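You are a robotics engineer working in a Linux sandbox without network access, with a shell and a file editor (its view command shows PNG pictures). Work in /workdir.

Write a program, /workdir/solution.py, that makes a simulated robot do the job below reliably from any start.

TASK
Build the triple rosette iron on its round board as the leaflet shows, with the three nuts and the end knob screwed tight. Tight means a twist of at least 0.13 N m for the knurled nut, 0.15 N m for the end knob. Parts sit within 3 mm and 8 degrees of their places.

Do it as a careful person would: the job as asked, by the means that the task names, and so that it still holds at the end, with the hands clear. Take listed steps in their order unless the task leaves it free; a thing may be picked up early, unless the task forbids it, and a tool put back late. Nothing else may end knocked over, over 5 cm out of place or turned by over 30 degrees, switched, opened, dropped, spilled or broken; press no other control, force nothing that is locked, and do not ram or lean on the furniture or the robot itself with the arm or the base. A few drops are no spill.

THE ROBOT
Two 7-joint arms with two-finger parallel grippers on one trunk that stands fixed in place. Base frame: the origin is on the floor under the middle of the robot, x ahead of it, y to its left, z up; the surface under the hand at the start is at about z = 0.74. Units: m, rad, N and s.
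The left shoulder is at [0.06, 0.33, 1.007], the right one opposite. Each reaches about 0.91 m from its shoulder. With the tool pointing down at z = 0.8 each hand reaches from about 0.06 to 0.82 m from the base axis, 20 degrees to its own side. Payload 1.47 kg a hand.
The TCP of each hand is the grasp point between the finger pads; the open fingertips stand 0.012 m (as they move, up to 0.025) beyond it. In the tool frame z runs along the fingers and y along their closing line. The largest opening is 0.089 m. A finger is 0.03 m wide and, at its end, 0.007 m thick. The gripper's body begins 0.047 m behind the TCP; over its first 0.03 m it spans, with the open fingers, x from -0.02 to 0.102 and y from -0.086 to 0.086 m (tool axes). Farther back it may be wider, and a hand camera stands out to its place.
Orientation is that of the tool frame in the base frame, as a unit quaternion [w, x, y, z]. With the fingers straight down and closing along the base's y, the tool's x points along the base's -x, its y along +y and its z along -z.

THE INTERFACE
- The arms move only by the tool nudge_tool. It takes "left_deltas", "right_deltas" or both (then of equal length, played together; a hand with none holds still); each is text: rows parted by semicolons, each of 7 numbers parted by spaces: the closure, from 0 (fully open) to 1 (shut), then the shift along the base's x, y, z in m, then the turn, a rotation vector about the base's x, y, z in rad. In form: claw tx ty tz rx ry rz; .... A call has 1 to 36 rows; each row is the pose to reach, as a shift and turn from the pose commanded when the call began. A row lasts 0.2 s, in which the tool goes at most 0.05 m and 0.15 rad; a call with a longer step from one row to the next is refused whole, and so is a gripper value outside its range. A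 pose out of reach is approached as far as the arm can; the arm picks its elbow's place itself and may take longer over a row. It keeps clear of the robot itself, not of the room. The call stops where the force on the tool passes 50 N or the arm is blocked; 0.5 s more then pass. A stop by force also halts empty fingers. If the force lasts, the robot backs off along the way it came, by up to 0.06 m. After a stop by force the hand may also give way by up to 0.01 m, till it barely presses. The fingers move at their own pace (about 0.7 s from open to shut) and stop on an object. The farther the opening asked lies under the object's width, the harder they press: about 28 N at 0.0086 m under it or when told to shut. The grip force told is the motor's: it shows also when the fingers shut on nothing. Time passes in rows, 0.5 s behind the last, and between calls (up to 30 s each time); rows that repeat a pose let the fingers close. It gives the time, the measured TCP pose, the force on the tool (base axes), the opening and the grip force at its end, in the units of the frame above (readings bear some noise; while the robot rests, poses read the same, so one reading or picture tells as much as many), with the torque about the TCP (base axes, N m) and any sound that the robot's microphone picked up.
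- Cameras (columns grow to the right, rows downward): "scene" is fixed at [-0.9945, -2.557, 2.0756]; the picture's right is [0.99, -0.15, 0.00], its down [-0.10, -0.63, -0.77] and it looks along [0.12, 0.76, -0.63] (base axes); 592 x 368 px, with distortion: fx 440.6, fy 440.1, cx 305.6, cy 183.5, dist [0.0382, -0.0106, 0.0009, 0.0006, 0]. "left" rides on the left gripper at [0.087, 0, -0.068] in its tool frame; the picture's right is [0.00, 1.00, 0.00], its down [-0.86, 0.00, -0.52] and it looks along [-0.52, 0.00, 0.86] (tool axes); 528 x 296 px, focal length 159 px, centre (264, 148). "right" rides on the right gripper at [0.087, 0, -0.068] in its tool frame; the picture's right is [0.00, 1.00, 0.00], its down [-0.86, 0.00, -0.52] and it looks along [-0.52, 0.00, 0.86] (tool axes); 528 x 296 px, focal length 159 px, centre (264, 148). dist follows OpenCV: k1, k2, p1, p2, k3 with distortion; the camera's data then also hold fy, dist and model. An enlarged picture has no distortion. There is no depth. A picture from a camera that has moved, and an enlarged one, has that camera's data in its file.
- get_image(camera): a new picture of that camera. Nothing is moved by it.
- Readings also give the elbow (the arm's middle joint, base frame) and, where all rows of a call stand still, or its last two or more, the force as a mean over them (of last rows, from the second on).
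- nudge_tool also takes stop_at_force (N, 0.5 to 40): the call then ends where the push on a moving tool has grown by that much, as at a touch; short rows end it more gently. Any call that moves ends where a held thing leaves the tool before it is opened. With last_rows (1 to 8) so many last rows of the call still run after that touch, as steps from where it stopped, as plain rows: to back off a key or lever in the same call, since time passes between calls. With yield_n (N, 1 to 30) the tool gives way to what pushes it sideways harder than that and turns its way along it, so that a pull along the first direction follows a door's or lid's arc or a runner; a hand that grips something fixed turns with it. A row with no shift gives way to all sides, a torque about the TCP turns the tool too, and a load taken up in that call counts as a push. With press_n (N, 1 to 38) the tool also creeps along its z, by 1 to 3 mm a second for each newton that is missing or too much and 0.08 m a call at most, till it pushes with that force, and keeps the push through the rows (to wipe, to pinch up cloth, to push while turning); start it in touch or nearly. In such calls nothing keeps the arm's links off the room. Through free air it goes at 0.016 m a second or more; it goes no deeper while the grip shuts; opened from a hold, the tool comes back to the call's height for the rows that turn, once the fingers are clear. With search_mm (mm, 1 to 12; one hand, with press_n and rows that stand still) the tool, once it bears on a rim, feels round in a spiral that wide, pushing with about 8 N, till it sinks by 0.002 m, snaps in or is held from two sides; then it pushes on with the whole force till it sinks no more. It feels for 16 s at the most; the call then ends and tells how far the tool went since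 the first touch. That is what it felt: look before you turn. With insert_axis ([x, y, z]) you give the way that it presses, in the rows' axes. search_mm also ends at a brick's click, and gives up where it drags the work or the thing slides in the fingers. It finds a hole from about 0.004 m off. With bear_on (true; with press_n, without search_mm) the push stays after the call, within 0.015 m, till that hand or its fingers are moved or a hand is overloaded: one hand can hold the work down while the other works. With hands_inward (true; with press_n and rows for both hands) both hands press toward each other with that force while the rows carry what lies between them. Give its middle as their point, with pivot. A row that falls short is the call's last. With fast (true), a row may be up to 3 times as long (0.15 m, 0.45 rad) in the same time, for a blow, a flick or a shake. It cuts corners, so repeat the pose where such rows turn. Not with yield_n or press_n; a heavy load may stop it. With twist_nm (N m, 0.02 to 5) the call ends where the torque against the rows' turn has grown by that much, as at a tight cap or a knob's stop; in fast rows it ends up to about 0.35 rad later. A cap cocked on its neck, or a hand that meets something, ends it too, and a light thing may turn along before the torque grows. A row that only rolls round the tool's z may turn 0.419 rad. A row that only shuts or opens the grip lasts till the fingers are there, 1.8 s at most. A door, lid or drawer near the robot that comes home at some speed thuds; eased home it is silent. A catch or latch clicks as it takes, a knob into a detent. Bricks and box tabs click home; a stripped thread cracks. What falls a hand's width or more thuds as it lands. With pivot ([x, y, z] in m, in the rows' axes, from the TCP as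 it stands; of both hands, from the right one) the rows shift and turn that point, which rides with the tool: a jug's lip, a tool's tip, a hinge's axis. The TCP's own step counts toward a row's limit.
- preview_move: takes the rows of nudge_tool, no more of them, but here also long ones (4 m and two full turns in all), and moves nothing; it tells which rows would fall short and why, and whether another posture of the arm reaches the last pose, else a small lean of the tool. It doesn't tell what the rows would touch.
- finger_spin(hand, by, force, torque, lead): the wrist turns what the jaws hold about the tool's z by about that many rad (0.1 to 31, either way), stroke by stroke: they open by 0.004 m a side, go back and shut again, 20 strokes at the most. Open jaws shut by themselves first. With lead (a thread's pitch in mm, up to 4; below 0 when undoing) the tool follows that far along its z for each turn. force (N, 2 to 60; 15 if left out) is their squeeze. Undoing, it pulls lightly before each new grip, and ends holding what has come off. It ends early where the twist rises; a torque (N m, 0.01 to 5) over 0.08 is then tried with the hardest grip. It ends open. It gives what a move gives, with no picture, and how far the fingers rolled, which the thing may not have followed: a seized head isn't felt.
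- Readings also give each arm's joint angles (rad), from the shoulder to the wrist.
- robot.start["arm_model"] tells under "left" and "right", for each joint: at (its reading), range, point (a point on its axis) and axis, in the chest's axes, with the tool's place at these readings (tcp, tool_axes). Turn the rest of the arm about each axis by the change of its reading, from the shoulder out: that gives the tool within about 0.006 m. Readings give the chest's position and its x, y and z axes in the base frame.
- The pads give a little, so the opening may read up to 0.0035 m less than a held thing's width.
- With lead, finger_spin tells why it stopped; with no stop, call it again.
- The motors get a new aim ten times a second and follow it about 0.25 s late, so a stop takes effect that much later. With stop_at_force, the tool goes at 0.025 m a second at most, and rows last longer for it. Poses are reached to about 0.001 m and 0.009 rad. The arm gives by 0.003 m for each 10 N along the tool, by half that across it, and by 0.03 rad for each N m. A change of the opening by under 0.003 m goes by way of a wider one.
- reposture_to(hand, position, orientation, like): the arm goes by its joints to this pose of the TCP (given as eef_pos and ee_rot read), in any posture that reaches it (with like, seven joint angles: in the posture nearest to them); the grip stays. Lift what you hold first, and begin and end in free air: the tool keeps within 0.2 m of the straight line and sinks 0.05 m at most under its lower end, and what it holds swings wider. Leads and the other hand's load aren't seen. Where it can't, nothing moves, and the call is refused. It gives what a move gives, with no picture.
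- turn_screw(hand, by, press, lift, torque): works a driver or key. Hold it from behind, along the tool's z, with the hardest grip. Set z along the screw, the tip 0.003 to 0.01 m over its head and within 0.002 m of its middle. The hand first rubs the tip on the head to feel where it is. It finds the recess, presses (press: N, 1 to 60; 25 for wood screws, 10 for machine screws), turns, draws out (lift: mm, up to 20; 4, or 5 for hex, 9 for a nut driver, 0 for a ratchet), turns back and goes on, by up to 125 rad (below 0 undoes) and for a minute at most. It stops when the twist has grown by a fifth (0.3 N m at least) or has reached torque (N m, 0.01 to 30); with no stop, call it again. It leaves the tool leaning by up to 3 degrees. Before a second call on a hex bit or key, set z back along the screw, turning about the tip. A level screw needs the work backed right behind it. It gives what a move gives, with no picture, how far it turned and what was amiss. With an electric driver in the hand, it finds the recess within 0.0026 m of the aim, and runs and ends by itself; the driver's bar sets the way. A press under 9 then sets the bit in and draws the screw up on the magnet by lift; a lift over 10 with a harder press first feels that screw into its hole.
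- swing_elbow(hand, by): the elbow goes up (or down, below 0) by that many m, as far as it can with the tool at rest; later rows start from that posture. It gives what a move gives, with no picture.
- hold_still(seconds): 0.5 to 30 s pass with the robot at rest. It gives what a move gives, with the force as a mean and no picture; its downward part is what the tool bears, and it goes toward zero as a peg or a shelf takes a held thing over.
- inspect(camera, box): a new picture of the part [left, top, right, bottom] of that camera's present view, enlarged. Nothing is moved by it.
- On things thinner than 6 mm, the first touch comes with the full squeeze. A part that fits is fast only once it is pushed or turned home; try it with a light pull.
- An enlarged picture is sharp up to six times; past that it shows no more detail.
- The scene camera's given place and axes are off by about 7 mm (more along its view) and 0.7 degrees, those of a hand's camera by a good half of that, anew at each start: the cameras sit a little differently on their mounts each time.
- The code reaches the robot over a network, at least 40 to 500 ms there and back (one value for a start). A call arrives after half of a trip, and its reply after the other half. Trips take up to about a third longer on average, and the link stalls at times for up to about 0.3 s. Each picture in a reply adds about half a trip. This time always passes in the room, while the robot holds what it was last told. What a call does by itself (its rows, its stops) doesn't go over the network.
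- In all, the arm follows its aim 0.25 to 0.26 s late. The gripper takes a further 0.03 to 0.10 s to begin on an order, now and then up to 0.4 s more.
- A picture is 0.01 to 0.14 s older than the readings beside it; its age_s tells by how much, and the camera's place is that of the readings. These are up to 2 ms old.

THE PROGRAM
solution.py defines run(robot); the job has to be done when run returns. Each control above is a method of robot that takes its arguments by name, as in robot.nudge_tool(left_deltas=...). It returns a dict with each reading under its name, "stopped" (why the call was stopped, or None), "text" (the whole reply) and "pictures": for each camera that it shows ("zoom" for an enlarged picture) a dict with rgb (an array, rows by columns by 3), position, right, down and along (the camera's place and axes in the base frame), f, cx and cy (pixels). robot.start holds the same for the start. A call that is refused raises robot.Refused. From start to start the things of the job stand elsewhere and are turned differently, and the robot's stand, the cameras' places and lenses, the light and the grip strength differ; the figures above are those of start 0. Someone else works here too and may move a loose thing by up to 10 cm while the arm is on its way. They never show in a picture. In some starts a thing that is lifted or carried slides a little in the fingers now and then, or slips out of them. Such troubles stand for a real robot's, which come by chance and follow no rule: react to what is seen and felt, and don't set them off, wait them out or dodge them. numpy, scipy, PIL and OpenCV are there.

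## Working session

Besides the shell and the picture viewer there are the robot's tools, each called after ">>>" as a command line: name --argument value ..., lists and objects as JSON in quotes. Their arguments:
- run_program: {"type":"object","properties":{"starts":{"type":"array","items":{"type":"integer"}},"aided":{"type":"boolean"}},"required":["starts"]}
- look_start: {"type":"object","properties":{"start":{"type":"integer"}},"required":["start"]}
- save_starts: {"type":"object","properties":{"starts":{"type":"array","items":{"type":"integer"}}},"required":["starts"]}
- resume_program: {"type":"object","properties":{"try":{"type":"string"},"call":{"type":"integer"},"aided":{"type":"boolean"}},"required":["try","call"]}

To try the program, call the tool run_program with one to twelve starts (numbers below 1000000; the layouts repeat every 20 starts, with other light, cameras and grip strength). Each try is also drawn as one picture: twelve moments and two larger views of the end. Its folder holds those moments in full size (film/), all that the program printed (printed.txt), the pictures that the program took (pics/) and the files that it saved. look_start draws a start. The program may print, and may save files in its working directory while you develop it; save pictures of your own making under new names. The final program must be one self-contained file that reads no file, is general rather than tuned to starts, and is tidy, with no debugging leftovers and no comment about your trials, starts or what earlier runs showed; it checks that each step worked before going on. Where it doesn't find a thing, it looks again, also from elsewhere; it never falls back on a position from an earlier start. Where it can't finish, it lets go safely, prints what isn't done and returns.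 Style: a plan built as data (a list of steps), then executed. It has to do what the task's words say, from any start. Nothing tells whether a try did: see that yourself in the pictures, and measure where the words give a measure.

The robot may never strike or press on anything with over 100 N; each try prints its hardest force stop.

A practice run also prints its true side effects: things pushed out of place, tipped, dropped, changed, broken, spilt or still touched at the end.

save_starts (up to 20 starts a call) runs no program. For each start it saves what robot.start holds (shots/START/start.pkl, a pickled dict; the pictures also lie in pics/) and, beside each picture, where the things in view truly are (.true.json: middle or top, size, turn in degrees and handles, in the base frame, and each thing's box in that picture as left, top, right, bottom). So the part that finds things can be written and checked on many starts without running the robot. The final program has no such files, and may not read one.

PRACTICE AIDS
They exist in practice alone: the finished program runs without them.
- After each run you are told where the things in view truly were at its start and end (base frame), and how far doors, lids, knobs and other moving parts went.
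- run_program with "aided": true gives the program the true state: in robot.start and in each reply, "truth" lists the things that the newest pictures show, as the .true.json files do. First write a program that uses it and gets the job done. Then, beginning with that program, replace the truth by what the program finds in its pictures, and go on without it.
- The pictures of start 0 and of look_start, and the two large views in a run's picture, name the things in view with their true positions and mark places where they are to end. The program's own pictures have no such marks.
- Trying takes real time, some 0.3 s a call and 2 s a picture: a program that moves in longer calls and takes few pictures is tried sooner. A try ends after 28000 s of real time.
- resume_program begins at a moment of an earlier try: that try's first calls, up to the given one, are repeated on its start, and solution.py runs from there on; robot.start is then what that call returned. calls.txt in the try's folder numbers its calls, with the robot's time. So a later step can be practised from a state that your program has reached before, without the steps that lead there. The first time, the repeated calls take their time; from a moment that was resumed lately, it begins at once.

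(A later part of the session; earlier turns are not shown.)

```bash
cd /workdir/dev/src; cat 35_track.py 40_scene.py
```

```text
# ------------------------------------------------------------------ measuring by edges

ON_TABLE = np.array([4 * MM, 4 * MM, 0, 0, 0, 0.12])
PROBES = np.random.default_rng(0).uniform(-1, 1, (4000, 6))


def edge_profiles(view, rows, reach):
    """For the visible edge points: rows, pixels, normals, offsets along the normals and the edge strength there."""
    rows = rows[view.shows(view.project(rows[None, :, :3]))[0]]
    if len(rows) < 12:
        raise Trouble("the part is out of sight")
    points, tangents, looks = rows[:, :3], rows[:, 3:6], rows[:, 6:10]
    pixels = view.project(points)
    normals = unit(view.project(points + 0.1 * MM * tangents) - pixels)[:, ::-1] * (-1, 1)
    beside = view.project(points + rows[:, 10:] * np.cross(tangents, (0, 0, 1))) - pixels
    half = np.abs((beside * normals).sum(1))[:, None]
    offsets = np.arange(-round(2 * reach), round(2 * reach) + 1) / 2

    def across(shift):
        return pixels[:, None] + normals[:, None] * (offsets + shift)[..., None]

    def fall(shift):
        return view.sample(view.channels, across(shift - 1)) - view.sample(view.channels, across(shift + 1))

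    outer = fall(half)
    strength = (outer * looks[:, None]).sum(2).clip(0)
    if half.any():
        inner = (-fall(-half) * looks[:, None]).sum(2).clip(0)
        strength = np.where(half > 0, np.sqrt(strength * inner), strength)
    strength = np.where(looks.any(1)[:, None], strength, np.linalg.norm(outer[..., :3], axis=2) / 1.5)
    brightness = view.sample(view.channels, across(0 * half))[..., 1].mean(1, keepdims=True)
    return rows, pixels, normals, offsets, view.shows(across(half)) * strength / (brightness + 30)


def match_edges(view, rows, reach):
    """The edge nearest to each expected point: points, pixels found, normals, and weights from 0 to 1."""
    rows, pixels, normals, offsets, strength = edge_profiles(view, rows, reach + 0.5)
    before, peak, after = strength[:, :-2], strength[:, 1:-1], strength[:, 2:]
    merit = peak * (peak >= before) * (peak > after) * np.exp(-0.5 * (offsets[1:-1] / reach) ** 2)
    best = np.arange(len(rows)), merit.argmax(1)
    between = 0.5 * (before - after)[best] / np.minimum((before - 2 * peak + after)[best], -1e-9)
    found = offsets[1:-1][best[1]] + 0.5 * between.clip(-1, 1)
    weights = np.clip((peak[best] * (merit[best] > 0) - 0.025) / 0.06, 0, 1)
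    return rows[:, :3], pixels + normals * found[:, None], normals, weights


def jacobian(function, values):
    middle = function(values)
    return middle, np.column_stack([(function(values + 1e-6 * step) - middle) / 1e-6 for step in np.eye(len(values))])


def solve(misfit, values, spread, weights, tolerance, rounds=3):
    """Robust least squares; the values are expected within `spread` of zero."""
    for _ in range(rounds):
        errors, slopes = jacobian(misfit, values)
        weighted = slopes.T * weights / (1 + (errors / tolerance) ** 2)
        prior = 1 / np.maximum(spread, 1e-7) ** 2
        values = values - np.linalg.solve(weighted @ slopes + np.diag(prior), weighted @ errors + prior * values)
    return values


def track(view, shape, guess, spread, frame=None, firmness=1.0):
    """Fit a shape to the picture's edges; gives its pose and the share of its edges that were found.

    It may lie off the guess by `spread`: shifts along and turns about the axes of `frame`.
    """
    frame = upright(*guess[:3, 3]) if frame is None else frame
    spread = np.array(spread) * (1, 1, 1, 1, 1, shape.period > 0)
    inside = inverse(frame) @ guess
    scale = view.pixels_per_metre(guess[:3, 3])
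    tolerance = max(1.0, 0.35 * MM * scale)

    def posed(change):
        return frame @ make_pose(change[:3], change[3:]) @ inside

    def expected(change):
        return edges_at(shape.edges(view, posed(change)), posed(change))

    def misfit_of(change, points, pixels, normals):
        own = apply(inverse(posed(change)), points)
        return lambda other: ((view.project(apply(posed(other), own)) - pixels) * normals).sum(1)

    change = np.zeros(6)
    span = scale * (np.linalg.norm(spread[:3]) + np.linalg.norm(spread[3:]) * np.linalg.norm(shape.rows[:, :2], axis=1).max())
    for share in (1, 0.5, 0.25, 0.12):
        rows, pixels, normals, offsets, strength = edge_profiles(view, expected(change), min(70, share * span + 2))
        strength = ndimage.gaussian_filter1d(strength ** 2 / (strength ** 2 + 0.01), max(1, share * span / 6), axis=1)
        slopes = jacobian(misfit_of(change, rows[:, :3], pixels, normals), change)[1]
        trials = np.vstack([np.zeros(6), PROBES * spread * share])
        index = np.rint(2 * (trials @ slopes.T - offsets[0])).astype(int).clip(0, len(offsets) - 1)
        change = change + trials[strength[np.arange(len(rows)), index].sum(1).argmax()]
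    for reach in (3, 2, 1.5, 1.5):
        points, pixels, normals, weights = match_edges(view, expected(change), reach * tolerance)
        misfit = misfit_of(change, points, pixels, normals)
        change = solve(misfit, change, spread / firmness, weights / tolerance ** 2, reach * tolerance / 2)
    return posed(change), float(np.mean(weights * (np.abs(misfit(change)) < 1.2 * tolerance)))


# ------------------------------------------------------------------ finding

def from_above(view, image, height, pitch):
    """The picture as it lies on a level plane: the values, which of them are seen, and the grid's corner."""
    corners = np.array([view.point_at(PICTURE_SIZE * share, height)[:2] for share in itertools.product((0, 1), repeat=2)])
    low, high = (np.clip(bound, view.camera[:2, 3] - 0.5, view.camera[:2, 3] + 0.5) for bound in (corners.min(0), corners.max(0)))
    x, y = np.meshgrid(*(np.arange(a - 0.04, b + 0.04, pitch) for a, b in zip(low, high)))
    pixels = view.project(np.dstack([x, y, np.full_like(x, height)]))
    return view.sample(image, pixels), view.shows(pixels), low - 0.04


def by_pattern(view, shape, table):
    """Likely poses of a part whose edges lie in one plane: it stands free, and its edges match at some yaw."""
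    height, look, ridge = shape.rows[0, 2], shape.rows[0, 6:10], shape.rows[0, 10]
    pitch = MM if ridge else 2 * MM
    tone = np.log(np.maximum(view.channels @ np.abs(look), 0) + 30) * look.sum()
    level, seen, corner = from_above(view, np.dstack([tone, view.bare]).astype(np.float32), table + height, pitch)
    tone, bare = level[..., 0], seen & (level[..., 1] > 0.5)
    if ridge:
        layers = [np.tanh(8 * (cv2.GaussianBlur(tone, (0, 0), 0.8) - cv2.GaussianBlur(tone, (0, 0), 2.5)))]
    else:
        slopes = np.gradient(cv2.GaussianBlur(tone, (0, 0), 1))[::-1]
        layers = [slope / (np.hypot(*slopes) + 0.04) for slope in slopes]

    def around(image, cells, points):
        columns, lines = np.rint(points[:, :2] / pitch).astype(int).T
        return image.ravel().take(cells[:, None] + lines * seen.shape[1] + columns, mode="clip")

    cells = np.flatnonzero(seen & (ndimage.distance_transform_edt(~bare) * pitch > shape.core))
    ring = (shape.radius + 0.009) * direction(np.arange(24) * TURN / 24)
    cells = cells[around(bare, cells, ring).sum(1) > 0.52 * np.maximum(around(seen, cells, ring).sum(1), 12)]
    layers = [(layer * seen).astype(np.float32) for layer in layers]
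    yaws = np.arange(0, shape.period, 2.4 * pitch / shape.radius)
    scores = np.zeros((len(cells), len(yaws)))
    for column, yaw in enumerate(yaws):
        rows = edges_at(shape.rows, upright(yaw=yaw))
        for layer, weights in zip(layers, [np.ones(len(rows))] if ridge else [-rows[:, 4], rows[:, 3]]):
            scores[:, column] += around(layer, cells, rows) @ weights.astype(np.float32) / len(rows)
    places, poses = corner + pitch * np.column_stack(np.divmod(cells, seen.shape[1])[::-1]), []
    while len(poses) < 3 and scores.max(initial=0) > 0.3:
        cell, column = np.unravel_index(scores.argmax(), scores.shape)
        poses.append(upright(*places[cell], table, yaws[column]))
        scores[np.linalg.norm(places - places[cell], axis=1) < shape.radius] = 0
    return poses


def by_colour(view, shape, table):
    """Likely poses of a round part: patches of its colour and about its size."""
    red, green, blue, _ = view.channels.transpose(2, 0, 1)
    if shape is KNOB:
        mask = (green < 0.62 * np.median(green[view.bare] if view.bare.any() else green)) & (green < 1.2 * red + 4)
    else:
        mask = (red - blue > 0.3 * (green + 15)) & (red > 0.85 * green)
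    labels, count = ndimage.label(ndimage.binary_fill_holes(mask & (view.unhidden > 0)))
    poses = []
    for label in np.flatnonzero(np.bincount(labels.ravel())[1:] > 25) + 1:
        patch = labels == label
        middle = np.mean([height for _, height in shape.profile])
        pose = upright(*view.point_at(np.argwhere(patch).mean(0)[::-1] + 0.5, table + middle)[:2], table)
        area = cv2.contourArea(cv2.convexHull(view.project(apply(pose, shape.edges(view, pose)[:, :3])).astype(np.float32)))
        redness, yellowness = (np.median(a[patch & mask] / (b[patch & mask] + 5)) for a, b in ((red, green), (green, blue)))
        fitting = {NUT: redness < 1.45, GUARD: redness < 1.6, GRIP: 1.2 < redness < 2.6 and yellowness > 1.05, KNOB: True}
        if fitting[shape] and 0.5 < patch.sum() / area < 1.45:
            poses.append(pose)
    return poses


def bare_share(view, shape, pose):
    """How much of a ring around the part is bare table."""
    ring = edges([arc(shape.radius + 0.009)], 0, ANY_CHANGE)[:, :3]
    pixels = view.project(apply(pose, ring))[None]
    bare = view.sample(view.bare.astype(np.float32), pixels)[view.shows(pixels)]
    return bare.sum() / max(len(bare), len(ring) / 2)


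def sightings(view, shape, table):
    """Parts of this shape that stand on the table in the view, as (quality, pose)."""
    found = []
    for guess in (by_colour if shape.profile else by_pattern)(view, shape, table):
        if bare_share(view, shape, guess) < 0.35:
            continue
        try:
            pose, quality = track(view, shape, guess, ON_TABLE * (1, 1, 0, 0, 0, 0.03 / shape.radius))
        except Trouble:
            continue
        shown = view.shows(view.project(apply(pose, shape.edges(view, pose)[None, :, :3]))).mean()
        if shown > 0.6 and quality > 0.4:
            found.append((quality * shown, pose))
    return sorted(found, key=lambda item: -item[0])


# ------------------------------------------------------------------ the scene

KIT = {BOARD: 1, HEART: 1, FLOWER: 1, CLOVER: 1, STEM: 1, NUT: 3, GUARD: 1, GRIP: 1, KNOB: 1}
CELL = 0.01


class Part:
    """A part of the kit and where it was last seen; it is loose until it is fitted."""

    def __init__(self, shape, pose):
        self.shape, self.pose, self.fitted = shape, pose, False

    def columns(self):
        x, y, z = self.pose[:3, 3]
        if self.shape is STEM:
            tips = apply(self.pose, [(*reach * direction(k * TURN / 3), 0) for k in range(3) for reach in (0.02, 0.037, 0.054)])
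            return [(*tip[:2], 0.01, z + ARM_THICKNESS) for tip in tips] + [(x, y, 0.006, z + STEM_HEIGHT)]
        return [(x, y, radius, z + top) for radius, top in self.shape.body]


class Scene:
    """The kit's parts, and all else on the table as upright columns (x, y, radius, top)."""

    def __init__(self, table):
        self.table, self.parts = table, []
        self.clutter, self.bare = np.zeros((0, 4)), np.zeros((0, 2))

    def all_of(self, shape):
        return [part for part in self.parts if part.shape is shape]

    def missing(self):
        return [shape for shape, count in KIT.items() if len(self.all_of(shape)) < count]

    def find_missing(self, views):
        """Add the best sightings of the missing parts, where no other part stands."""
        found = [(quality, shape, pose) for shape in self.missing() for view in views
                 for quality, pose in sightings(view, shape, self.table)]
        for quality, shape, pose in sorted(found, key=lambda item: -item[0]):
            free = all(apart(pose, part.pose) > 0.75 * max(shape.radius, part.shape.radius) for part in self.parts)
            if free and quality > shape.least_quality and shape in self.missing():
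                self.parts.append(Part(shape, pose))

    def map_clutter(self, views):
        """Whatever hides the table in every view is an obstacle; a wide one is a leaflet that leans back."""
        x, y = np.meshgrid(np.arange(0.1, 1.1, CELL / 2), np.arange(-0.7, 0.6, CELL / 2), indexing="ij")
        bare, seen = np.zeros(x.shape, bool), np.zeros(x.shape, bool)
        for view in views:
            mask = view.bare.astype(np.float32)
            for part in self.parts:
                for radius, top in part.shape.body:
                    rim = [(*point, z) for point in arc(radius + 0.008) for z in (0, top + 0.005)]
                    cv2.fillConvexPoly(mask, cv2.convexHull(view.project(apply(part.pose, rim)).astype(np.int32)), 1)
            pixels = view.project(np.dstack([x, y, np.full_like(x, self.table)]))
            seen |= view.shows(pixels)
            bare |= view.shows(pixels) & (view.sample(mask, pixels) > 0.5)
        labels, _ = ndimage.label(ndimage.binary_opening(bare, iterations=2))
        top = labels == np.bincount(labels[labels > 0], minlength=2).argmax()
        outline = cv2.convexHull(np.argwhere(top)[:, ::-1].astype(np.int32))
        inside = ndimage.binary_erosion(cv2.fillConvexPoly(np.zeros(x.shape, np.uint8), outline, 1), iterations=4)
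        labels, count = ndimage.label(ndimage.binary_opening(inside & seen & ~bare))
        heights = np.where(labels > 0, 0.135, 0)
        for label in range(1, count + 1):
            patch = labels == label
            if np.ptp(y[patch]) > 0.2:
                front = ndimage.minimum_filter1d(np.where(patch, x, 9).min(0), 13)
                heights[patch] = np.clip(0.04 + 2.6 * (x - front), 0, 0.275)[patch]
        heights = ndimage.maximum_filter(heights, 2)[::2, ::2]
        cells = np.dstack([x, y])[::2, ::2]
        self.clutter = np.column_stack([cells[heights > 0], np.full((heights > 0).sum(), 0.6 * CELL),
                                        self.table + heights[heights > 0]])
        self.bare = cells[ndimage.binary_erosion(inside & bare, iterations=8)[::2, ::2]]

    def columns(self, points, without):
        columns = np.vstack([self.clutter] + [part.columns() for part in self.parts if part not in without])
        beyond = np.maximum(points[:, :2].min(0) - columns[:, :2], columns[:, :2] - points[:, :2].max(0)).max(1)
        columns = columns[beyond < columns[:, 2] + 0.05]
        return cdist(points[:, :2], columns[:, :2]) - columns[:, 2], columns[:, 3] - points[:, 2:]

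    def clearance(self, points, without=()):
        """How far the points keep from the obstacles, up to 0.05."""
        beside, under = self.columns(points, without)
        return np.maximum(beside, -under).min(initial=0.05)

    def lift_needed(self, points, margin, without=()):
        """How far the points must rise to keep that margin."""
        beside, under = self.columns(points, without)
        return max((under + margin)[beside < margin].max(initial=0), self.table + margin - points[:, 2].min())
```

```bash
cd /workdir/dev/src; cat 50_hand.py 55_strokes.py
```

```text
# ------------------------------------------------------------------ the hands

class Hand:
    """One arm with its gripper and camera."""

    def __init__(self, robot, side):
        self.robot, self.side = robot, side
        self.mount = NOMINAL_MOUNT.copy()
        self.closure = 0.0
        self.held, self.inside = None, np.eye(4)
        self.read(robot.start)
        model = robot.start["arm_model"][side]
        joints = np.array(model["point"])
        self.shoulder = joints[1] + robot.start["chest position"]
        self.outward = np.sign(self.shoulder[1])
        self.arm_length = np.linalg.norm(joints[3] - joints[1]) + np.linalg.norm(joints[4] - joints[3])
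        wrist = np.array(model["tcp"]) - joints[5]
        self.hand_length = wrist @ model["tool_axes"][2]
        self.wrist_offset = np.sqrt(wrist @ wrist - self.hand_length ** 2)
        self.roll_sign = -np.sign(np.dot(model["axis"][6], model["tool_axes"][2]))

    def read(self, reply):
        w, x, y, z = reply[self.side + "_ee_rot"]
        self.pose = make_pose(reply[self.side + "_eef_pos"], Rotation.from_quat([x, y, z, w]).as_rotvec())
        self.opening = reply[self.side + "_width"]
        self.joints = reply[self.side + "_joint angles"]
        self.force = np.array(reply.get(self.side + "_mean force", reply[self.side + "_ft_force"]))
        self.reply = reply
        return reply

    # -- what the arm can reach

    def azimuth(self, pose):
        x, y = pose[:2, 3] - self.shoulder[:2]
        return np.arctan2(y, x)

    def wrist(self, pose):
        axis = pose[:3, 2]
        back = pose[:3, 3] - self.hand_length * axis
        away = back - self.shoulder
        return back - self.wrist_offset * unit(away - (away @ axis) * axis)

    def spare_reach(self, pose):
        return self.arm_length - np.linalg.norm(self.wrist(pose) - self.shoulder)

    def reaches(self, pose, spare_roll=0.7):
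        """The wrist's roll ends about where the camera stands toward the shoulder."""
        return 0.012 < self.spare_reach(pose) < 0.45 and abs(wrap(yaw_of(pose) - self.azimuth(pose))) > spare_roll

    def drawn_in(self, pose):
        """The pose, moved toward the shoulder as far as the arm needs."""
        for _ in range(40):
            if self.spare_reach(pose) > 0.008:
                break
            pose = shifted(pose, *-0.006 * direction(self.azimuth(pose)))
        return pose

    def yaw_change(self, goal):
        """The turn to the goal's yaw, the way round that the wrist allows."""
        roll = self.joints[6] - self.roll_sign * wrap(self.azimuth(goal) - self.azimuth(self.pose))
        return self.roll_sign * (wrap(roll + self.roll_sign * (yaw_of(goal) - yaw_of(self.pose))) - roll)

    def points(self, pose, opening):
        """Points that fill the hand at this pose, with the part that it holds."""
        points = [apply(pose, gripper_points(round(opening, 3))), self.wrist(pose) + filled([[(-0.05, 0.05)] * 3], [0.05] * 3)]
        if self.held:
            rim = arc(self.held.shape.radius)[::4]
            points.append(apply(pose @ self.inside, [(*share * point, 0) for point in rim for share in (0.4, 0.7, 1)]))
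        return np.vstack(points)

    # -- moving

    def send(self, rows, **options):
        """Play rows of (shift, turn) or (shift, turn, closure)."""
        text = "; ".join(" ".join(f"{value:.5f}" for value in (*(row[2:] or [self.closure]), *row[0], *row[1]))
                         for row in rows)
        return self.read(self.robot.nudge_tool(**{self.side + "_deltas": text}, **options))

    @staticmethod
    def line(start, goal, turn=None, step=0.04):
        """Poses along a straight line, each a row's step from the last."""
        if turn is None:
            turn = wrap(yaw_of(goal) - yaw_of(start))
        shift, rest = goal[:3, 3] - start[:3, 3], rotvec_between(turned(start, turn), goal)
        rest = upright(yaw=-turn)[:3, :3] @ rest
        count = int(max(np.linalg.norm(shift) / step, np.hypot(turn, np.linalg.norm(rest)) / 0.135)) + 1
        poses = []
        for share in np.arange(1, count + 1) / count:
            pose = upright(yaw=turn * share) @ make_pose(rotvec=rest * share) @ start
            pose[:3, 3] = start[:3, 3] + shift * share
            poses.append(pose)
        return poses

    def follow(self, path, rest=3, **options):
        """Go through the poses and rest at the last; tells whether a force stopped the hand."""
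        path, aim = list(path) + [path[-1]] * rest, self.pose
        while path:
            count = 1
            while count < min(36, len(path)) and np.linalg.norm(rotvec_between(aim, path[count])) < 2.9:
                count += 1
            reply = self.send([(pose[:3, 3] - aim[:3, 3], rotvec_between(aim, pose)) for pose in path[:count]],
                              **options)
            if reply["stopped"]:
                return True
            aim, path = path[count - 1], path[count:]
            if "out of reach" in reply["text"] and np.abs(self.pose - aim).max() > 0.01:
                raise Trouble(f"the {self.side} hand falls short")
        return False

    def go(self, path):
        if self.follow(path):
            raise Trouble(f"the {self.side} hand was stopped on its way: {self.reply['stopped']}")

    def move(self, goal):
        self.go(self.line(self.pose, goal))

    def settle(self, goal):
        """Go to the goal and take out what the arm misses it by."""
        for _ in range(5):
            self.move(goal)
            if apart(self.pose, goal) < 0.4 * MM and np.linalg.norm(rotvec_between(self.pose, goal)) < 0.008:
                break

    def lower(self, depth, force):
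        """Go straight down until a touch; tells whether there was one."""
        return self.follow(self.line(self.pose, shifted(self.pose, z=-depth), step=0.004), rest=2, stop_at_force=force)

    def set_opening(self, opening, rest=2):
        self.closure = float(np.clip(1 - opening / FULL_OPENING, 0, 1))
        self.send([(np.zeros(3), np.zeros(3))] * (1 + rest))

    def wait(self, seconds=0.5):
        self.read(self.robot.hold_still(seconds=seconds))

    # -- looking

    def look(self, points):
        """An enlarged picture that holds these points."""
        whole = self.robot.start["pictures"][self.side]
        local = apply(inverse(self.pose @ self.mount), points)
        pixels = np.array([whole["cx"], whole["cy"]]) + whole["f"] * local[:, :2] / np.maximum(local[:, 2:], 0.02)
        low, high = pixels.min(0).clip(0, PICTURE_SIZE), pixels.max(0).clip(0, PICTURE_SIZE)
        size = PICTURE_SIZE * np.clip(((high - low) / PICTURE_SIZE).max(), 1 / 6, 1)
        corner = np.clip((low + high - size) / 2, 0, PICTURE_SIZE - size)
        box = [int(round(value)) for value in (*corner, *(corner + size))]
        return View(self.robot.inspect(camera=self.side, box=box)["pictures"]["zoom"], self)


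class Strokes:
    """Turns a nut or knob as fingers do: shut, turn, open, turn back. `home` is where a tightening stroke begins."""

    PITCH = 0.001

    def __init__(self, hand, home, shape, travel):
        self.hand, self.home, self.travel = hand, home, travel
        self.span, self.opening = stroke_span(shape), shape.width + 0.009
        self.apart = 1 - self.opening / FULL_OPENING
        self.turned = 0.0

    def go_to(self, angle):
        """Bring the open fingers to this angle of the stroke, as far down as the thread has led."""
        followed = np.clip(self.PITCH * self.turned / TURN, 0, self.travel)
        self.hand.move(shifted(turned(self.home, -angle), z=-followed))

    @staticmethod
    def sweep(start, end, pace, depth, closure):
        """Stations (angle, depth, closure) of one sweep of the wrist; the last one is at rest."""
        angles = np.linspace(start, end, int(np.ceil(abs(end - start) / pace)) + 1)
        return [(angle, depth, closure) for angle in (*angles[1:], end)]

    def play(self, stations, **options):
        """Go through the stations and end with open fingers; tells whether the twist ended the call."""
        hand = self.hand
        stopped = hand.send([((0, 0, -depth), (0, 0, -angle), closure) for angle, depth, closure in stations], **options)["stopped"]
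        note("play", len(stations), options, round(self.turned / TURN, 2), hand.pose[:3, 3], wrap(yaw_of(self.home) - yaw_of(hand.pose)), hand.force, hand.reply[hand.side + "_torque"], hand.opening, (stopped or "")[:18], [(t['yaw'], t['centre'][2]) for t in hand.robot.get_image(camera=hand.side)['truth'] if t['name'][:5] in ('knurl', 'end k') and np.hypot(*(t['centre'][:2] - hand.pose[:2, 3])) < 0.01] if 'truth' in hand.reply else '')
        hand.closure = self.apart
        if stopped:
            hand.set_opening(self.opening, rest=1)
        return bool(stopped)

    def run_down(self):
        """Quick strokes, until about one turn is left."""
        forth = [(0, 0, 1), *self.sweep(0, self.span, 0.41, 0, 1), (self.span, 0, self.apart)]
        back = self.sweep(self.span, 0, 0.41, 0, self.apart)
        while (left := int((TURN * (self.travel / self.PITCH - 1.2) - self.turned) / self.span)) > 0:
            count = min(left, (36 + len(back)) // len(forth + back))
            if self.turned:
                self.go_to(0)
            if self.play((forth + back) * (count - 1) + forth, twist_nm=0.13):
                left = 0
                break
            self.turned += count * self.span

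    def turn_lightly(self, angle):
        """Turn by this angle, either way, without bearing down."""
        self.go_to(max(0, -angle))
        self.play([(0, 0, 1), *self.sweep(0, angle, 0.1, 0, 1), (angle, 0, self.apart)])

    def turn_bearing(self, twist, depth, pace):
        """One stroke that bears down, aiming `depth` too low; tells whether it met the twist."""
        self.go_to(0)
        met = self.play([(0, 0, 1), (0, depth, 1), (0, depth, 1), *self.sweep(0, self.span, pace, depth, 1),
                         (self.span, 0, 1), (self.span, 0, 1), (self.span, 0, self.apart)], twist_nm=twist)
        self.turned += wrap(yaw_of(self.home) - yaw_of(self.hand.pose))
        return met
```

```bash
cd /workdir/dev/src; cat 60_job.py
```

```text
# ------------------------------------------------------------------ the plan

# `seat` is the part's place on the board, `entry` the height at which it meets the pegs, studs or rod.
Step = namedtuple("Step", "name shape seat entry torque", defaults=[0.0])
STUD_TOP = BOARD_TOP + STUD_HEIGHT
STEM_BASE = BOARD_TOP + HUB_HEIGHT
ROD_TOP = STEM_BASE + STEM_HEIGHT
GUARD_BASE = STEM_BASE + COLLAR_HEIGHT
PLAN = [
    *(Step(f"set the {shape.name} in its outline", shape, seat, BOARD.height) for shape, seat in zip(MOULDS, SEATS)),
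    Step("set the stem over the three studs", STEM, upright(z=STEM_BASE), STUD_TOP),
    *(Step(f"screw a nut on the {shape.name}'s stud", NUT, shifted(seat, z=HUB_HEIGHT + ARM_THICKNESS), STUD_TOP, 0.13)
      for shape, seat in zip(MOULDS, SEATS)),
    Step("slide the heat guard down the rod", GUARD, upright(z=GUARD_BASE), ROD_TOP),
    Step("slide the wooden grip down the rod", GRIP, upright(z=GUARD_BASE + GUARD.height), ROD_TOP),
    Step("screw the end knob on the rod", KNOB, upright(z=GUARD_BASE + GUARD.height + GRIP.height), ROD_TOP, 0.15),
]

SURVEYS = [{"left": (0.05, 0.22, 0.39), "right": (-0.12, -0.29, -0.46)},
           {"left": (-0.03, 0.14, 0.31), "right": (-0.04, -0.21, -0.38, -0.55)}]
# Yaw from the arm's direction, lean, distance, and how far the camera aims beside the board's middle.
CALIBRATION_VIEWS = [(1.8, 0.0, 0.2, 0.0), (1.9, 0.5, 0.19, 0.05), (3.1, 0.0, 0.17, -0.03),
                     (3.2, 0.5, 0.3, 0.0), (4.4, 0.4, 0.2, -0.06), (4.5, 0.0, 0.25, 0.06)]
YAWS = np.arange(24) * TURN / 24
LEANS = (0.0, 0.3, 0.55)
NUT_WINDOW = (0.2, 0.86)  # the rod passes between palm and camera at these angles from the tool's x
IN_FINGERS = np.array([3 * MM, 0.5 * MM, 3 * MM, 0.01, 0.06, 0.02])
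Grasp = namedtuple("Grasp", "hand yaw lean")


def grasp_pose(shape, pose, yaw, lean):
    """The tool's pose that holds a standing part; leaning, it holds it near the fingertips' lower corner."""
    aside = 0.005 * (lean > 0 and shape.hold < 0.01)
    height = max(shape.hold + 0.006 * np.tan(lean), 0.0035 + (0.015 - aside) * np.sin(lean))
    return tool_pose(pose[:3, 3] + (0, 0, height), yaw, lean) @ upright(aside, 0, -fingertip(shape.width))


def hover_pose(shape, pose, yaw, lean):
    return shifted(grasp_pose(shape, pose, yaw, lean), z=max(0.05, shape.height - shape.hold + 0.035))


def stroke_span(shape):
    return NUT_WINDOW[1] - NUT_WINDOW[0] if shape is NUT else 1.6


def seen_from(point, yaw, lean, distance):
    """The tool's pose whose camera looks at the point from that distance."""
    pose = tool_pose((0, 0, 0), yaw, lean)
    return shifted(pose, *point - apply(pose @ NOMINAL_MOUNT, (0, 0, distance)))


class Job:
    """Carries out the steps with both hands, one at a time."""

    def __init__(self, robot):
        self.hands = [Hand(robot, side) for side in ("left", "right")]
        self.scene = Scene(table=0.74)
        self.fitted = []

    @property
    def board(self):
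        return self.scene.all_of(BOARD)[0]

    # -- getting about

    def route(self, hand, goal):
        """A path to the goal that rises as far as the things in between ask for."""
        line = [hand.pose] + [hand.drawn_in(pose) for pose in hand.line(hand.pose, goal, hand.yaw_change(goal), 0.03)]
        heights = [pose[2, 3] + self.scene.lift_needed(hand.points(pose, hand.opening), 0.022, [hand.held]) for pose in line]
        heights = ndimage.maximum_filter1d(heights, 3)
        heights = np.minimum(np.maximum.accumulate(heights), np.maximum.accumulate(heights[::-1])[::-1])
        corners = [hand.pose] + [hand.drawn_in(shifted(pose, z=height - pose[2, 3])) for pose, height in zip(line, heights)]
        return [pose for start, end in zip(corners, corners[1:]) for pose in hand.line(start, end)]

    def travel(self, hand, goal):
        for other in self.hands:
            parked = tool_pose((0.28, 0.48 * other.outward, 1.1), other.outward * np.pi / 2)
            if other is not hand and apart(other.pose, parked) > 0.05:
                other.go(self.route(other, parked))
        hand.go(self.route(hand, goal))
        if hand.pose[2, 3] > goal[2, 3] + 0.003:
            hand.go(hand.line(hand.pose, hand.drawn_in(goal), step=0.02))

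    # -- finding things

    def survey(self):
        """Look over the table, strip by strip, and again from other places while parts are missing."""
        views = []
        for strips in SURVEYS:
            for hand in sorted(self.hands, key=lambda hand: -hand.outward):
                for y in strips[hand.side]:
                    self.travel(hand, tool_pose((0.52, y + 0.05 * hand.outward, 1.07), hand.outward * np.pi / 2, 0.35))
                    views += [hand.look([(x, y + side, self.scene.table) for x in half for side in (-0.15, 0.15)])
                              for half in ((0.16, 0.68), (0.46, 0.98))]
            self.scene.find_missing(views)
            self.scene.map_clutter(views)
            if not self.scene.missing():
                return
        raise Trouble("not found: " + ", ".join(shape.name for shape in self.scene.missing()))

    def calibrate(self):
        """Find the cameras' mounts, the board and the table's height together, from views of the board's outlines."""
        board, matches = self.board, []
        for hand in self.hands[::-1]:
            for turn, lean, distance, beside in CALIBRATION_VIEWS:
                yaw = hand.azimuth(board.pose) + turn
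                goal = seen_from(board.pose[:3, 3] + (*beside * direction(yaw + 1), BOARD_TOP), yaw, lean, distance)
                goal = hand.drawn_in(goal)
                self.travel(hand, shifted(goal, z=self.scene.lift_needed(hand.points(goal, hand.opening), 0.022)))
                view = hand.look(BOARD.box(board.pose, -0.01))
                pose, quality = track(view, BOARD, board.pose, (0.012, 0.012, 0.012, 0.01, 0.01, 0.06))
                if quality > 0.6:
                    points, pixels, normals, weights = match_edges(view, edges_at(BOARD.rows, pose), 1.5)
                    matches.append((view, apply(inverse(pose), points), pixels, normals, weights))
        if any(sum(match[0].hand is hand for match in matches) < 4 for hand in self.hands):
            raise Trouble("the board is not seen well enough")
        start = board.pose

        def misfit(values):
            for hand, change in zip(self.hands, values[4:].reshape(2, 6)):
                hand.mount = NOMINAL_MOUNT @ make_pose(change[:3], change[3:])
            board.pose = start @ upright(*values[:4])
            return np.concatenate([((view.project(apply(board.pose, points)) - pixels) * normals).sum(1)
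                                   for view, points, pixels, normals, _ in matches])

        values, weights = np.zeros(16), np.concatenate([match[4] for match in matches])
        spread = np.array([0.02, 0.02, 0.003, 0.1] + [0.005, 0.005, 0.01, 0.01, 0.01, 0.01] * 2)
        for tolerance in (30, 3, 1):
            values = solve(misfit, values, spread, 0.05 * weights, tolerance)
        error = np.sqrt(np.average(np.minimum(misfit(values) ** 2, 9), weights=weights))
        note("calibration", len(matches), error, 1000 * values, board.pose[:3, 3], yaw_of(board.pose))
        if error > 1:
            raise Trouble("the views of the board do not agree")
        self.scene.table = board.pose[2, 3]
        for part in self.scene.parts:
            part.pose[2, 3] = self.scene.table

    def measure(self, hand, part, spread):
        """Measure a loose part where it should stand."""
        view = hand.look(part.shape.box(part.pose, 0.004 + spread))
        pose, quality = track(view, part.shape, part.pose, (spread, spread, 0, 0, 0, spread / part.shape.radius / 2))
        note("measure", view.index, part.shape.name, quality, pose[:3, 3], yaw_of(pose), 1000 * apart(pose, part.pose))
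        if quality < part.shape.least_quality:
            raise Moved(part)
        part.pose = pose

    def measure_board(self, hand):
        """Measure the board by its outlines and by the moulds and the stem on it."""
        rows = [edges_at(step.shape.rows, step.seat) for step, _ in self.fitted if step.shape.period]
        shape = Shape("board", rows + MARKS[len(rows):], BOARD.body, TURN)
        view = hand.look(shape.box(self.board.pose, -0.005))
        pose, quality = track(view, shape, self.board.pose, (3 * MM, 3 * MM, 0, 0, 0, 0.04))
        note("board", view.index, quality, pose[:3, 3], yaw_of(pose), 1000 * (pose - self.board.pose)[:2, 3])
        if quality < 0.3:
            raise Moved(self.board)
        self.board.pose = pose
        for step, part in self.fitted:
            part.pose = pose @ step.seat

    def measure_held(self, hand):
        """Measure the part in the fingers, in case it has slid."""
        shape, guess = hand.held.shape, hand.pose @ hand.inside
        view = hand.look(shape.box(guess, 0.006))
        pose, quality = track(view, shape, guess, IN_FINGERS, hand.pose @ upright(z=0.015), firmness=3)
        change = inverse(hand.pose) @ pose
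        note("held", view.index, quality, 1000 * (change - hand.inside)[:3, 3], rotvec_between(hand.inside, change))
        if quality > 0.35:
            hand.inside = change

    # -- choosing how to take a part

    def room(self, hand, pose, opening, without):
        return self.scene.clearance(hand.points(pose, opening), without)

    def placings(self, hand, inside, step, without):
        """The tool's poses that put a part, held like this, on its seat: (room, part's pose), best first."""
        seat = self.board.pose @ step.seat
        turns = np.arange(0, TURN - 0.01, step.shape.period) if step.shape.period else YAWS
        if step.shape is NUT:
            rod = yaw_of(seat) - yaw_of(seat @ inverse(inside))
            turns = [rod + sum(NUT_WINDOW) / 2 * side + (NUT_WINDOW[1] - NUT_WINDOW[0]) / 2 for side in (-1, 1)]
        options = []
        for turn in turns:
            target = turned(seat, turn)
            tool = target @ inverse(inside)
            above = shifted(tool, z=step.entry - step.seat[2, 3] + 0.025)
            sweep = [turned(tool, -angle) for angle in ((stroke_span(step.shape),) if step.torque else ())]
            if all(hand.reaches(pose) for pose in [tool, above] + sweep):
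                comfort = abs(wrap(yaw_of(tool) - hand.azimuth(tool) - np.pi))
                options.append((comfort, target, tool))
        options = sorted(options, key=lambda option: option[0])[:9]
        rooms = [min(0.02, self.room(hand, tool, step.shape.width + 0.01, without)) - 0.002 * comfort
                 for comfort, _, tool in options]
        return sorted(((room, option[1]) for room, option in zip(rooms, options)), key=lambda item: -item[0])

    def grasps(self, part):
        """The ways to take a standing part, easiest first."""
        options = []
        for hand, yaw, lean in itertools.product(self.hands, YAWS, LEANS):
            pose = grasp_pose(part.shape, part.pose, yaw, lean)
            if hand.reaches(pose) and hand.reaches(hover_pose(part.shape, part.pose, yaw, lean)):
                strain = abs(wrap(yaw - hand.azimuth(pose) - np.pi)) + 6 * lean + 3 * max(0, -hand.outward * pose[1, 3])
                options.append((strain + 20 * max(0, 0.05 - hand.spare_reach(pose)), Grasp(hand, yaw, lean), pose))
        return sorted(options, key=lambda option: option[0])

    def direct_grasp(self, part, step):
        """The best grasp that also serves to put the part on its seat, or None."""
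        best, least = None, np.inf
        for strain, grasp, pose in self.grasps(part):
            if strain >= least or (step.torque and grasp.lean):
                continue
            room = self.room(grasp.hand, pose, part.shape.width + 0.02, [part])
            cost = strain + 200 * max(0, 0.02 - room)
            if room > 0.004 and cost < least:
                base = [other for _, other in self.fitted if step.shape is NUT] + [part, self.board]
                placings = self.placings(grasp.hand, inverse(pose) @ part.pose, step, base)
                if placings and placings[0][0] > -0.002:
                    cost += 100 * (0.02 - placings[0][0]) * (step.shape in MOULDS + [STEM])
                    if cost < least:
                        best, least = grasp, cost
        return best

    # -- handling

    def pick(self, part, grasp):
        hand, yaw, lean = grasp
        shape = part.shape
        self.travel(hand, hover_pose(shape, part.pose, yaw, lean))
        hand.set_opening(shape.width + 0.02)
        self.measure(hand, part, 0.012)
        hand.move(shifted(grasp_pose(shape, part.pose, yaw, lean), z=shape.height - shape.hold + 0.012))
        self.measure(hand, part, 0.003)
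        goal = grasp_pose(shape, part.pose, yaw, lean)
        hand.settle(shifted(goal, z=hand.pose[2, 3] - goal[2, 3]))
        if hand.lower(hand.pose[2, 3] - goal[2, 3], 5):
            raise Trouble(f"the fingers met something beside the {shape.name}")
        hand.set_opening(max(0, shape.width - 0.009), rest=4)
        note("grip", hand.opening, hand.reply[hand.side + "_grip_force"], 1000 * (hand.pose - goal)[:3, 3])
        if abs(hand.opening - shape.width) > 0.004:
            raise Trouble(f"the fingers do not hold the {shape.name}")
        self.measure(hand, part, 0.003)
        hand.held, hand.inside = part, inverse(hand.pose) @ part.pose

    def release(self, hand, pose):
        part = hand.held
        hand.held, part.pose = None, pose
        hand.set_opening(part.shape.width + 0.012, rest=3)

    def insert(self, hand, step):
        """Bring the held part over its seat and lower it; gives how far it ends above its seat."""
        base = [other for _, other in self.fitted if step.shape is NUT] + [hand.held, self.board]
        target = self.placings(hand, hand.inside, step, base)[0][1]
        seat, travel = inverse(self.board.pose) @ target, step.entry - step.seat[2, 3]

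        def tool_at(gap):
            return shifted(self.board.pose @ seat @ inverse(hand.inside), z=travel + gap)

        self.travel(hand, tool_at(0.024))
        self.measure_board(hand)
        self.measure_held(hand)
        hand.settle(tool_at(0.003))
        touched = hand.lower(travel + 0.007, 6)
        above = (hand.pose @ hand.inside - self.board.pose @ seat)[:3, 3]
        note("insert", touched, 1000 * above, hand.force)
        return above[2]

    def skew_of(self, hand, step):
        """How far the mould under a nut is turned from its outline."""
        shape, seat = min(zip(MOULDS, SEATS), key=lambda pair: apart(pair[1], step.seat))
        seat = self.board.pose @ seat
        view = hand.look(shape.box(seat, 0.006))
        pose, quality = track(view, shape, seat, (1.5 * MM, 1.5 * MM, 0, 0, 0, 0.2))
        note("skew", view.index, quality, np.degrees(wrap(yaw_of(pose) - yaw_of(seat))), 1000 * (pose - seat)[:2, 3])
        return wrap(yaw_of(pose) - yaw_of(seat))

    def screw(self, hand, step):
        """Run the held nut or knob down and tighten it. The thread drags a mould round, so that is set straight first."""
        seat = self.board.pose @ step.seat
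        strokes = Strokes(hand, tool_pose((*seat[:2, 3], hand.pose[2, 3]), yaw_of(hand.pose)), step.shape,
                          travel=(hand.pose @ hand.inside - seat)[2, 3])
        hand.held = None
        strokes.run_down()
        snug = False
        for _ in range(45):
            skew = self.skew_of(hand, step) - 0.02 if step.shape is NUT else 0
            if snug and abs(skew) < 0.08:
                break
            if snug:
                strokes.turn_lightly(-strokes.span)
                snug = False
            elif abs(skew) > 0.05:
                strokes.turn_lightly(skew - 0.02)
            else:
                snug = strokes.turn_bearing(0.11, 0.007, 0.11)
        else:
            raise Trouble("the thread does not come to an end")
        if not any(strokes.turn_bearing(step.torque + extra, 0.004, strokes.span / 16) for extra in (0.08, 0.08, 0.06, 0.045, 0.03)):
            raise Trouble(f"the {step.shape.name} does not get tight")
        if step.shape is NUT:
            self.skew_of(hand, step)

    def carry_out(self, step):
        part = min((part for part in self.scene.all_of(step.shape) if not part.fitted), key=lambda part: apart(part.pose, self.board.pose @ step.seat))
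        grasp = self.direct_grasp(part, step)
        note("grasp", step.name, grasp and (grasp.hand.side, grasp.yaw, grasp.lean))
        self.pick(part, grasp)
        hand = grasp.hand
        self.insert(hand, step)
        if step.torque:
            self.screw(hand, step)
            part.pose = self.board.pose @ step.seat
        else:
            self.release(hand, self.board.pose @ step.seat)
        part.fitted = True
        self.fitted.append((step, part))
```

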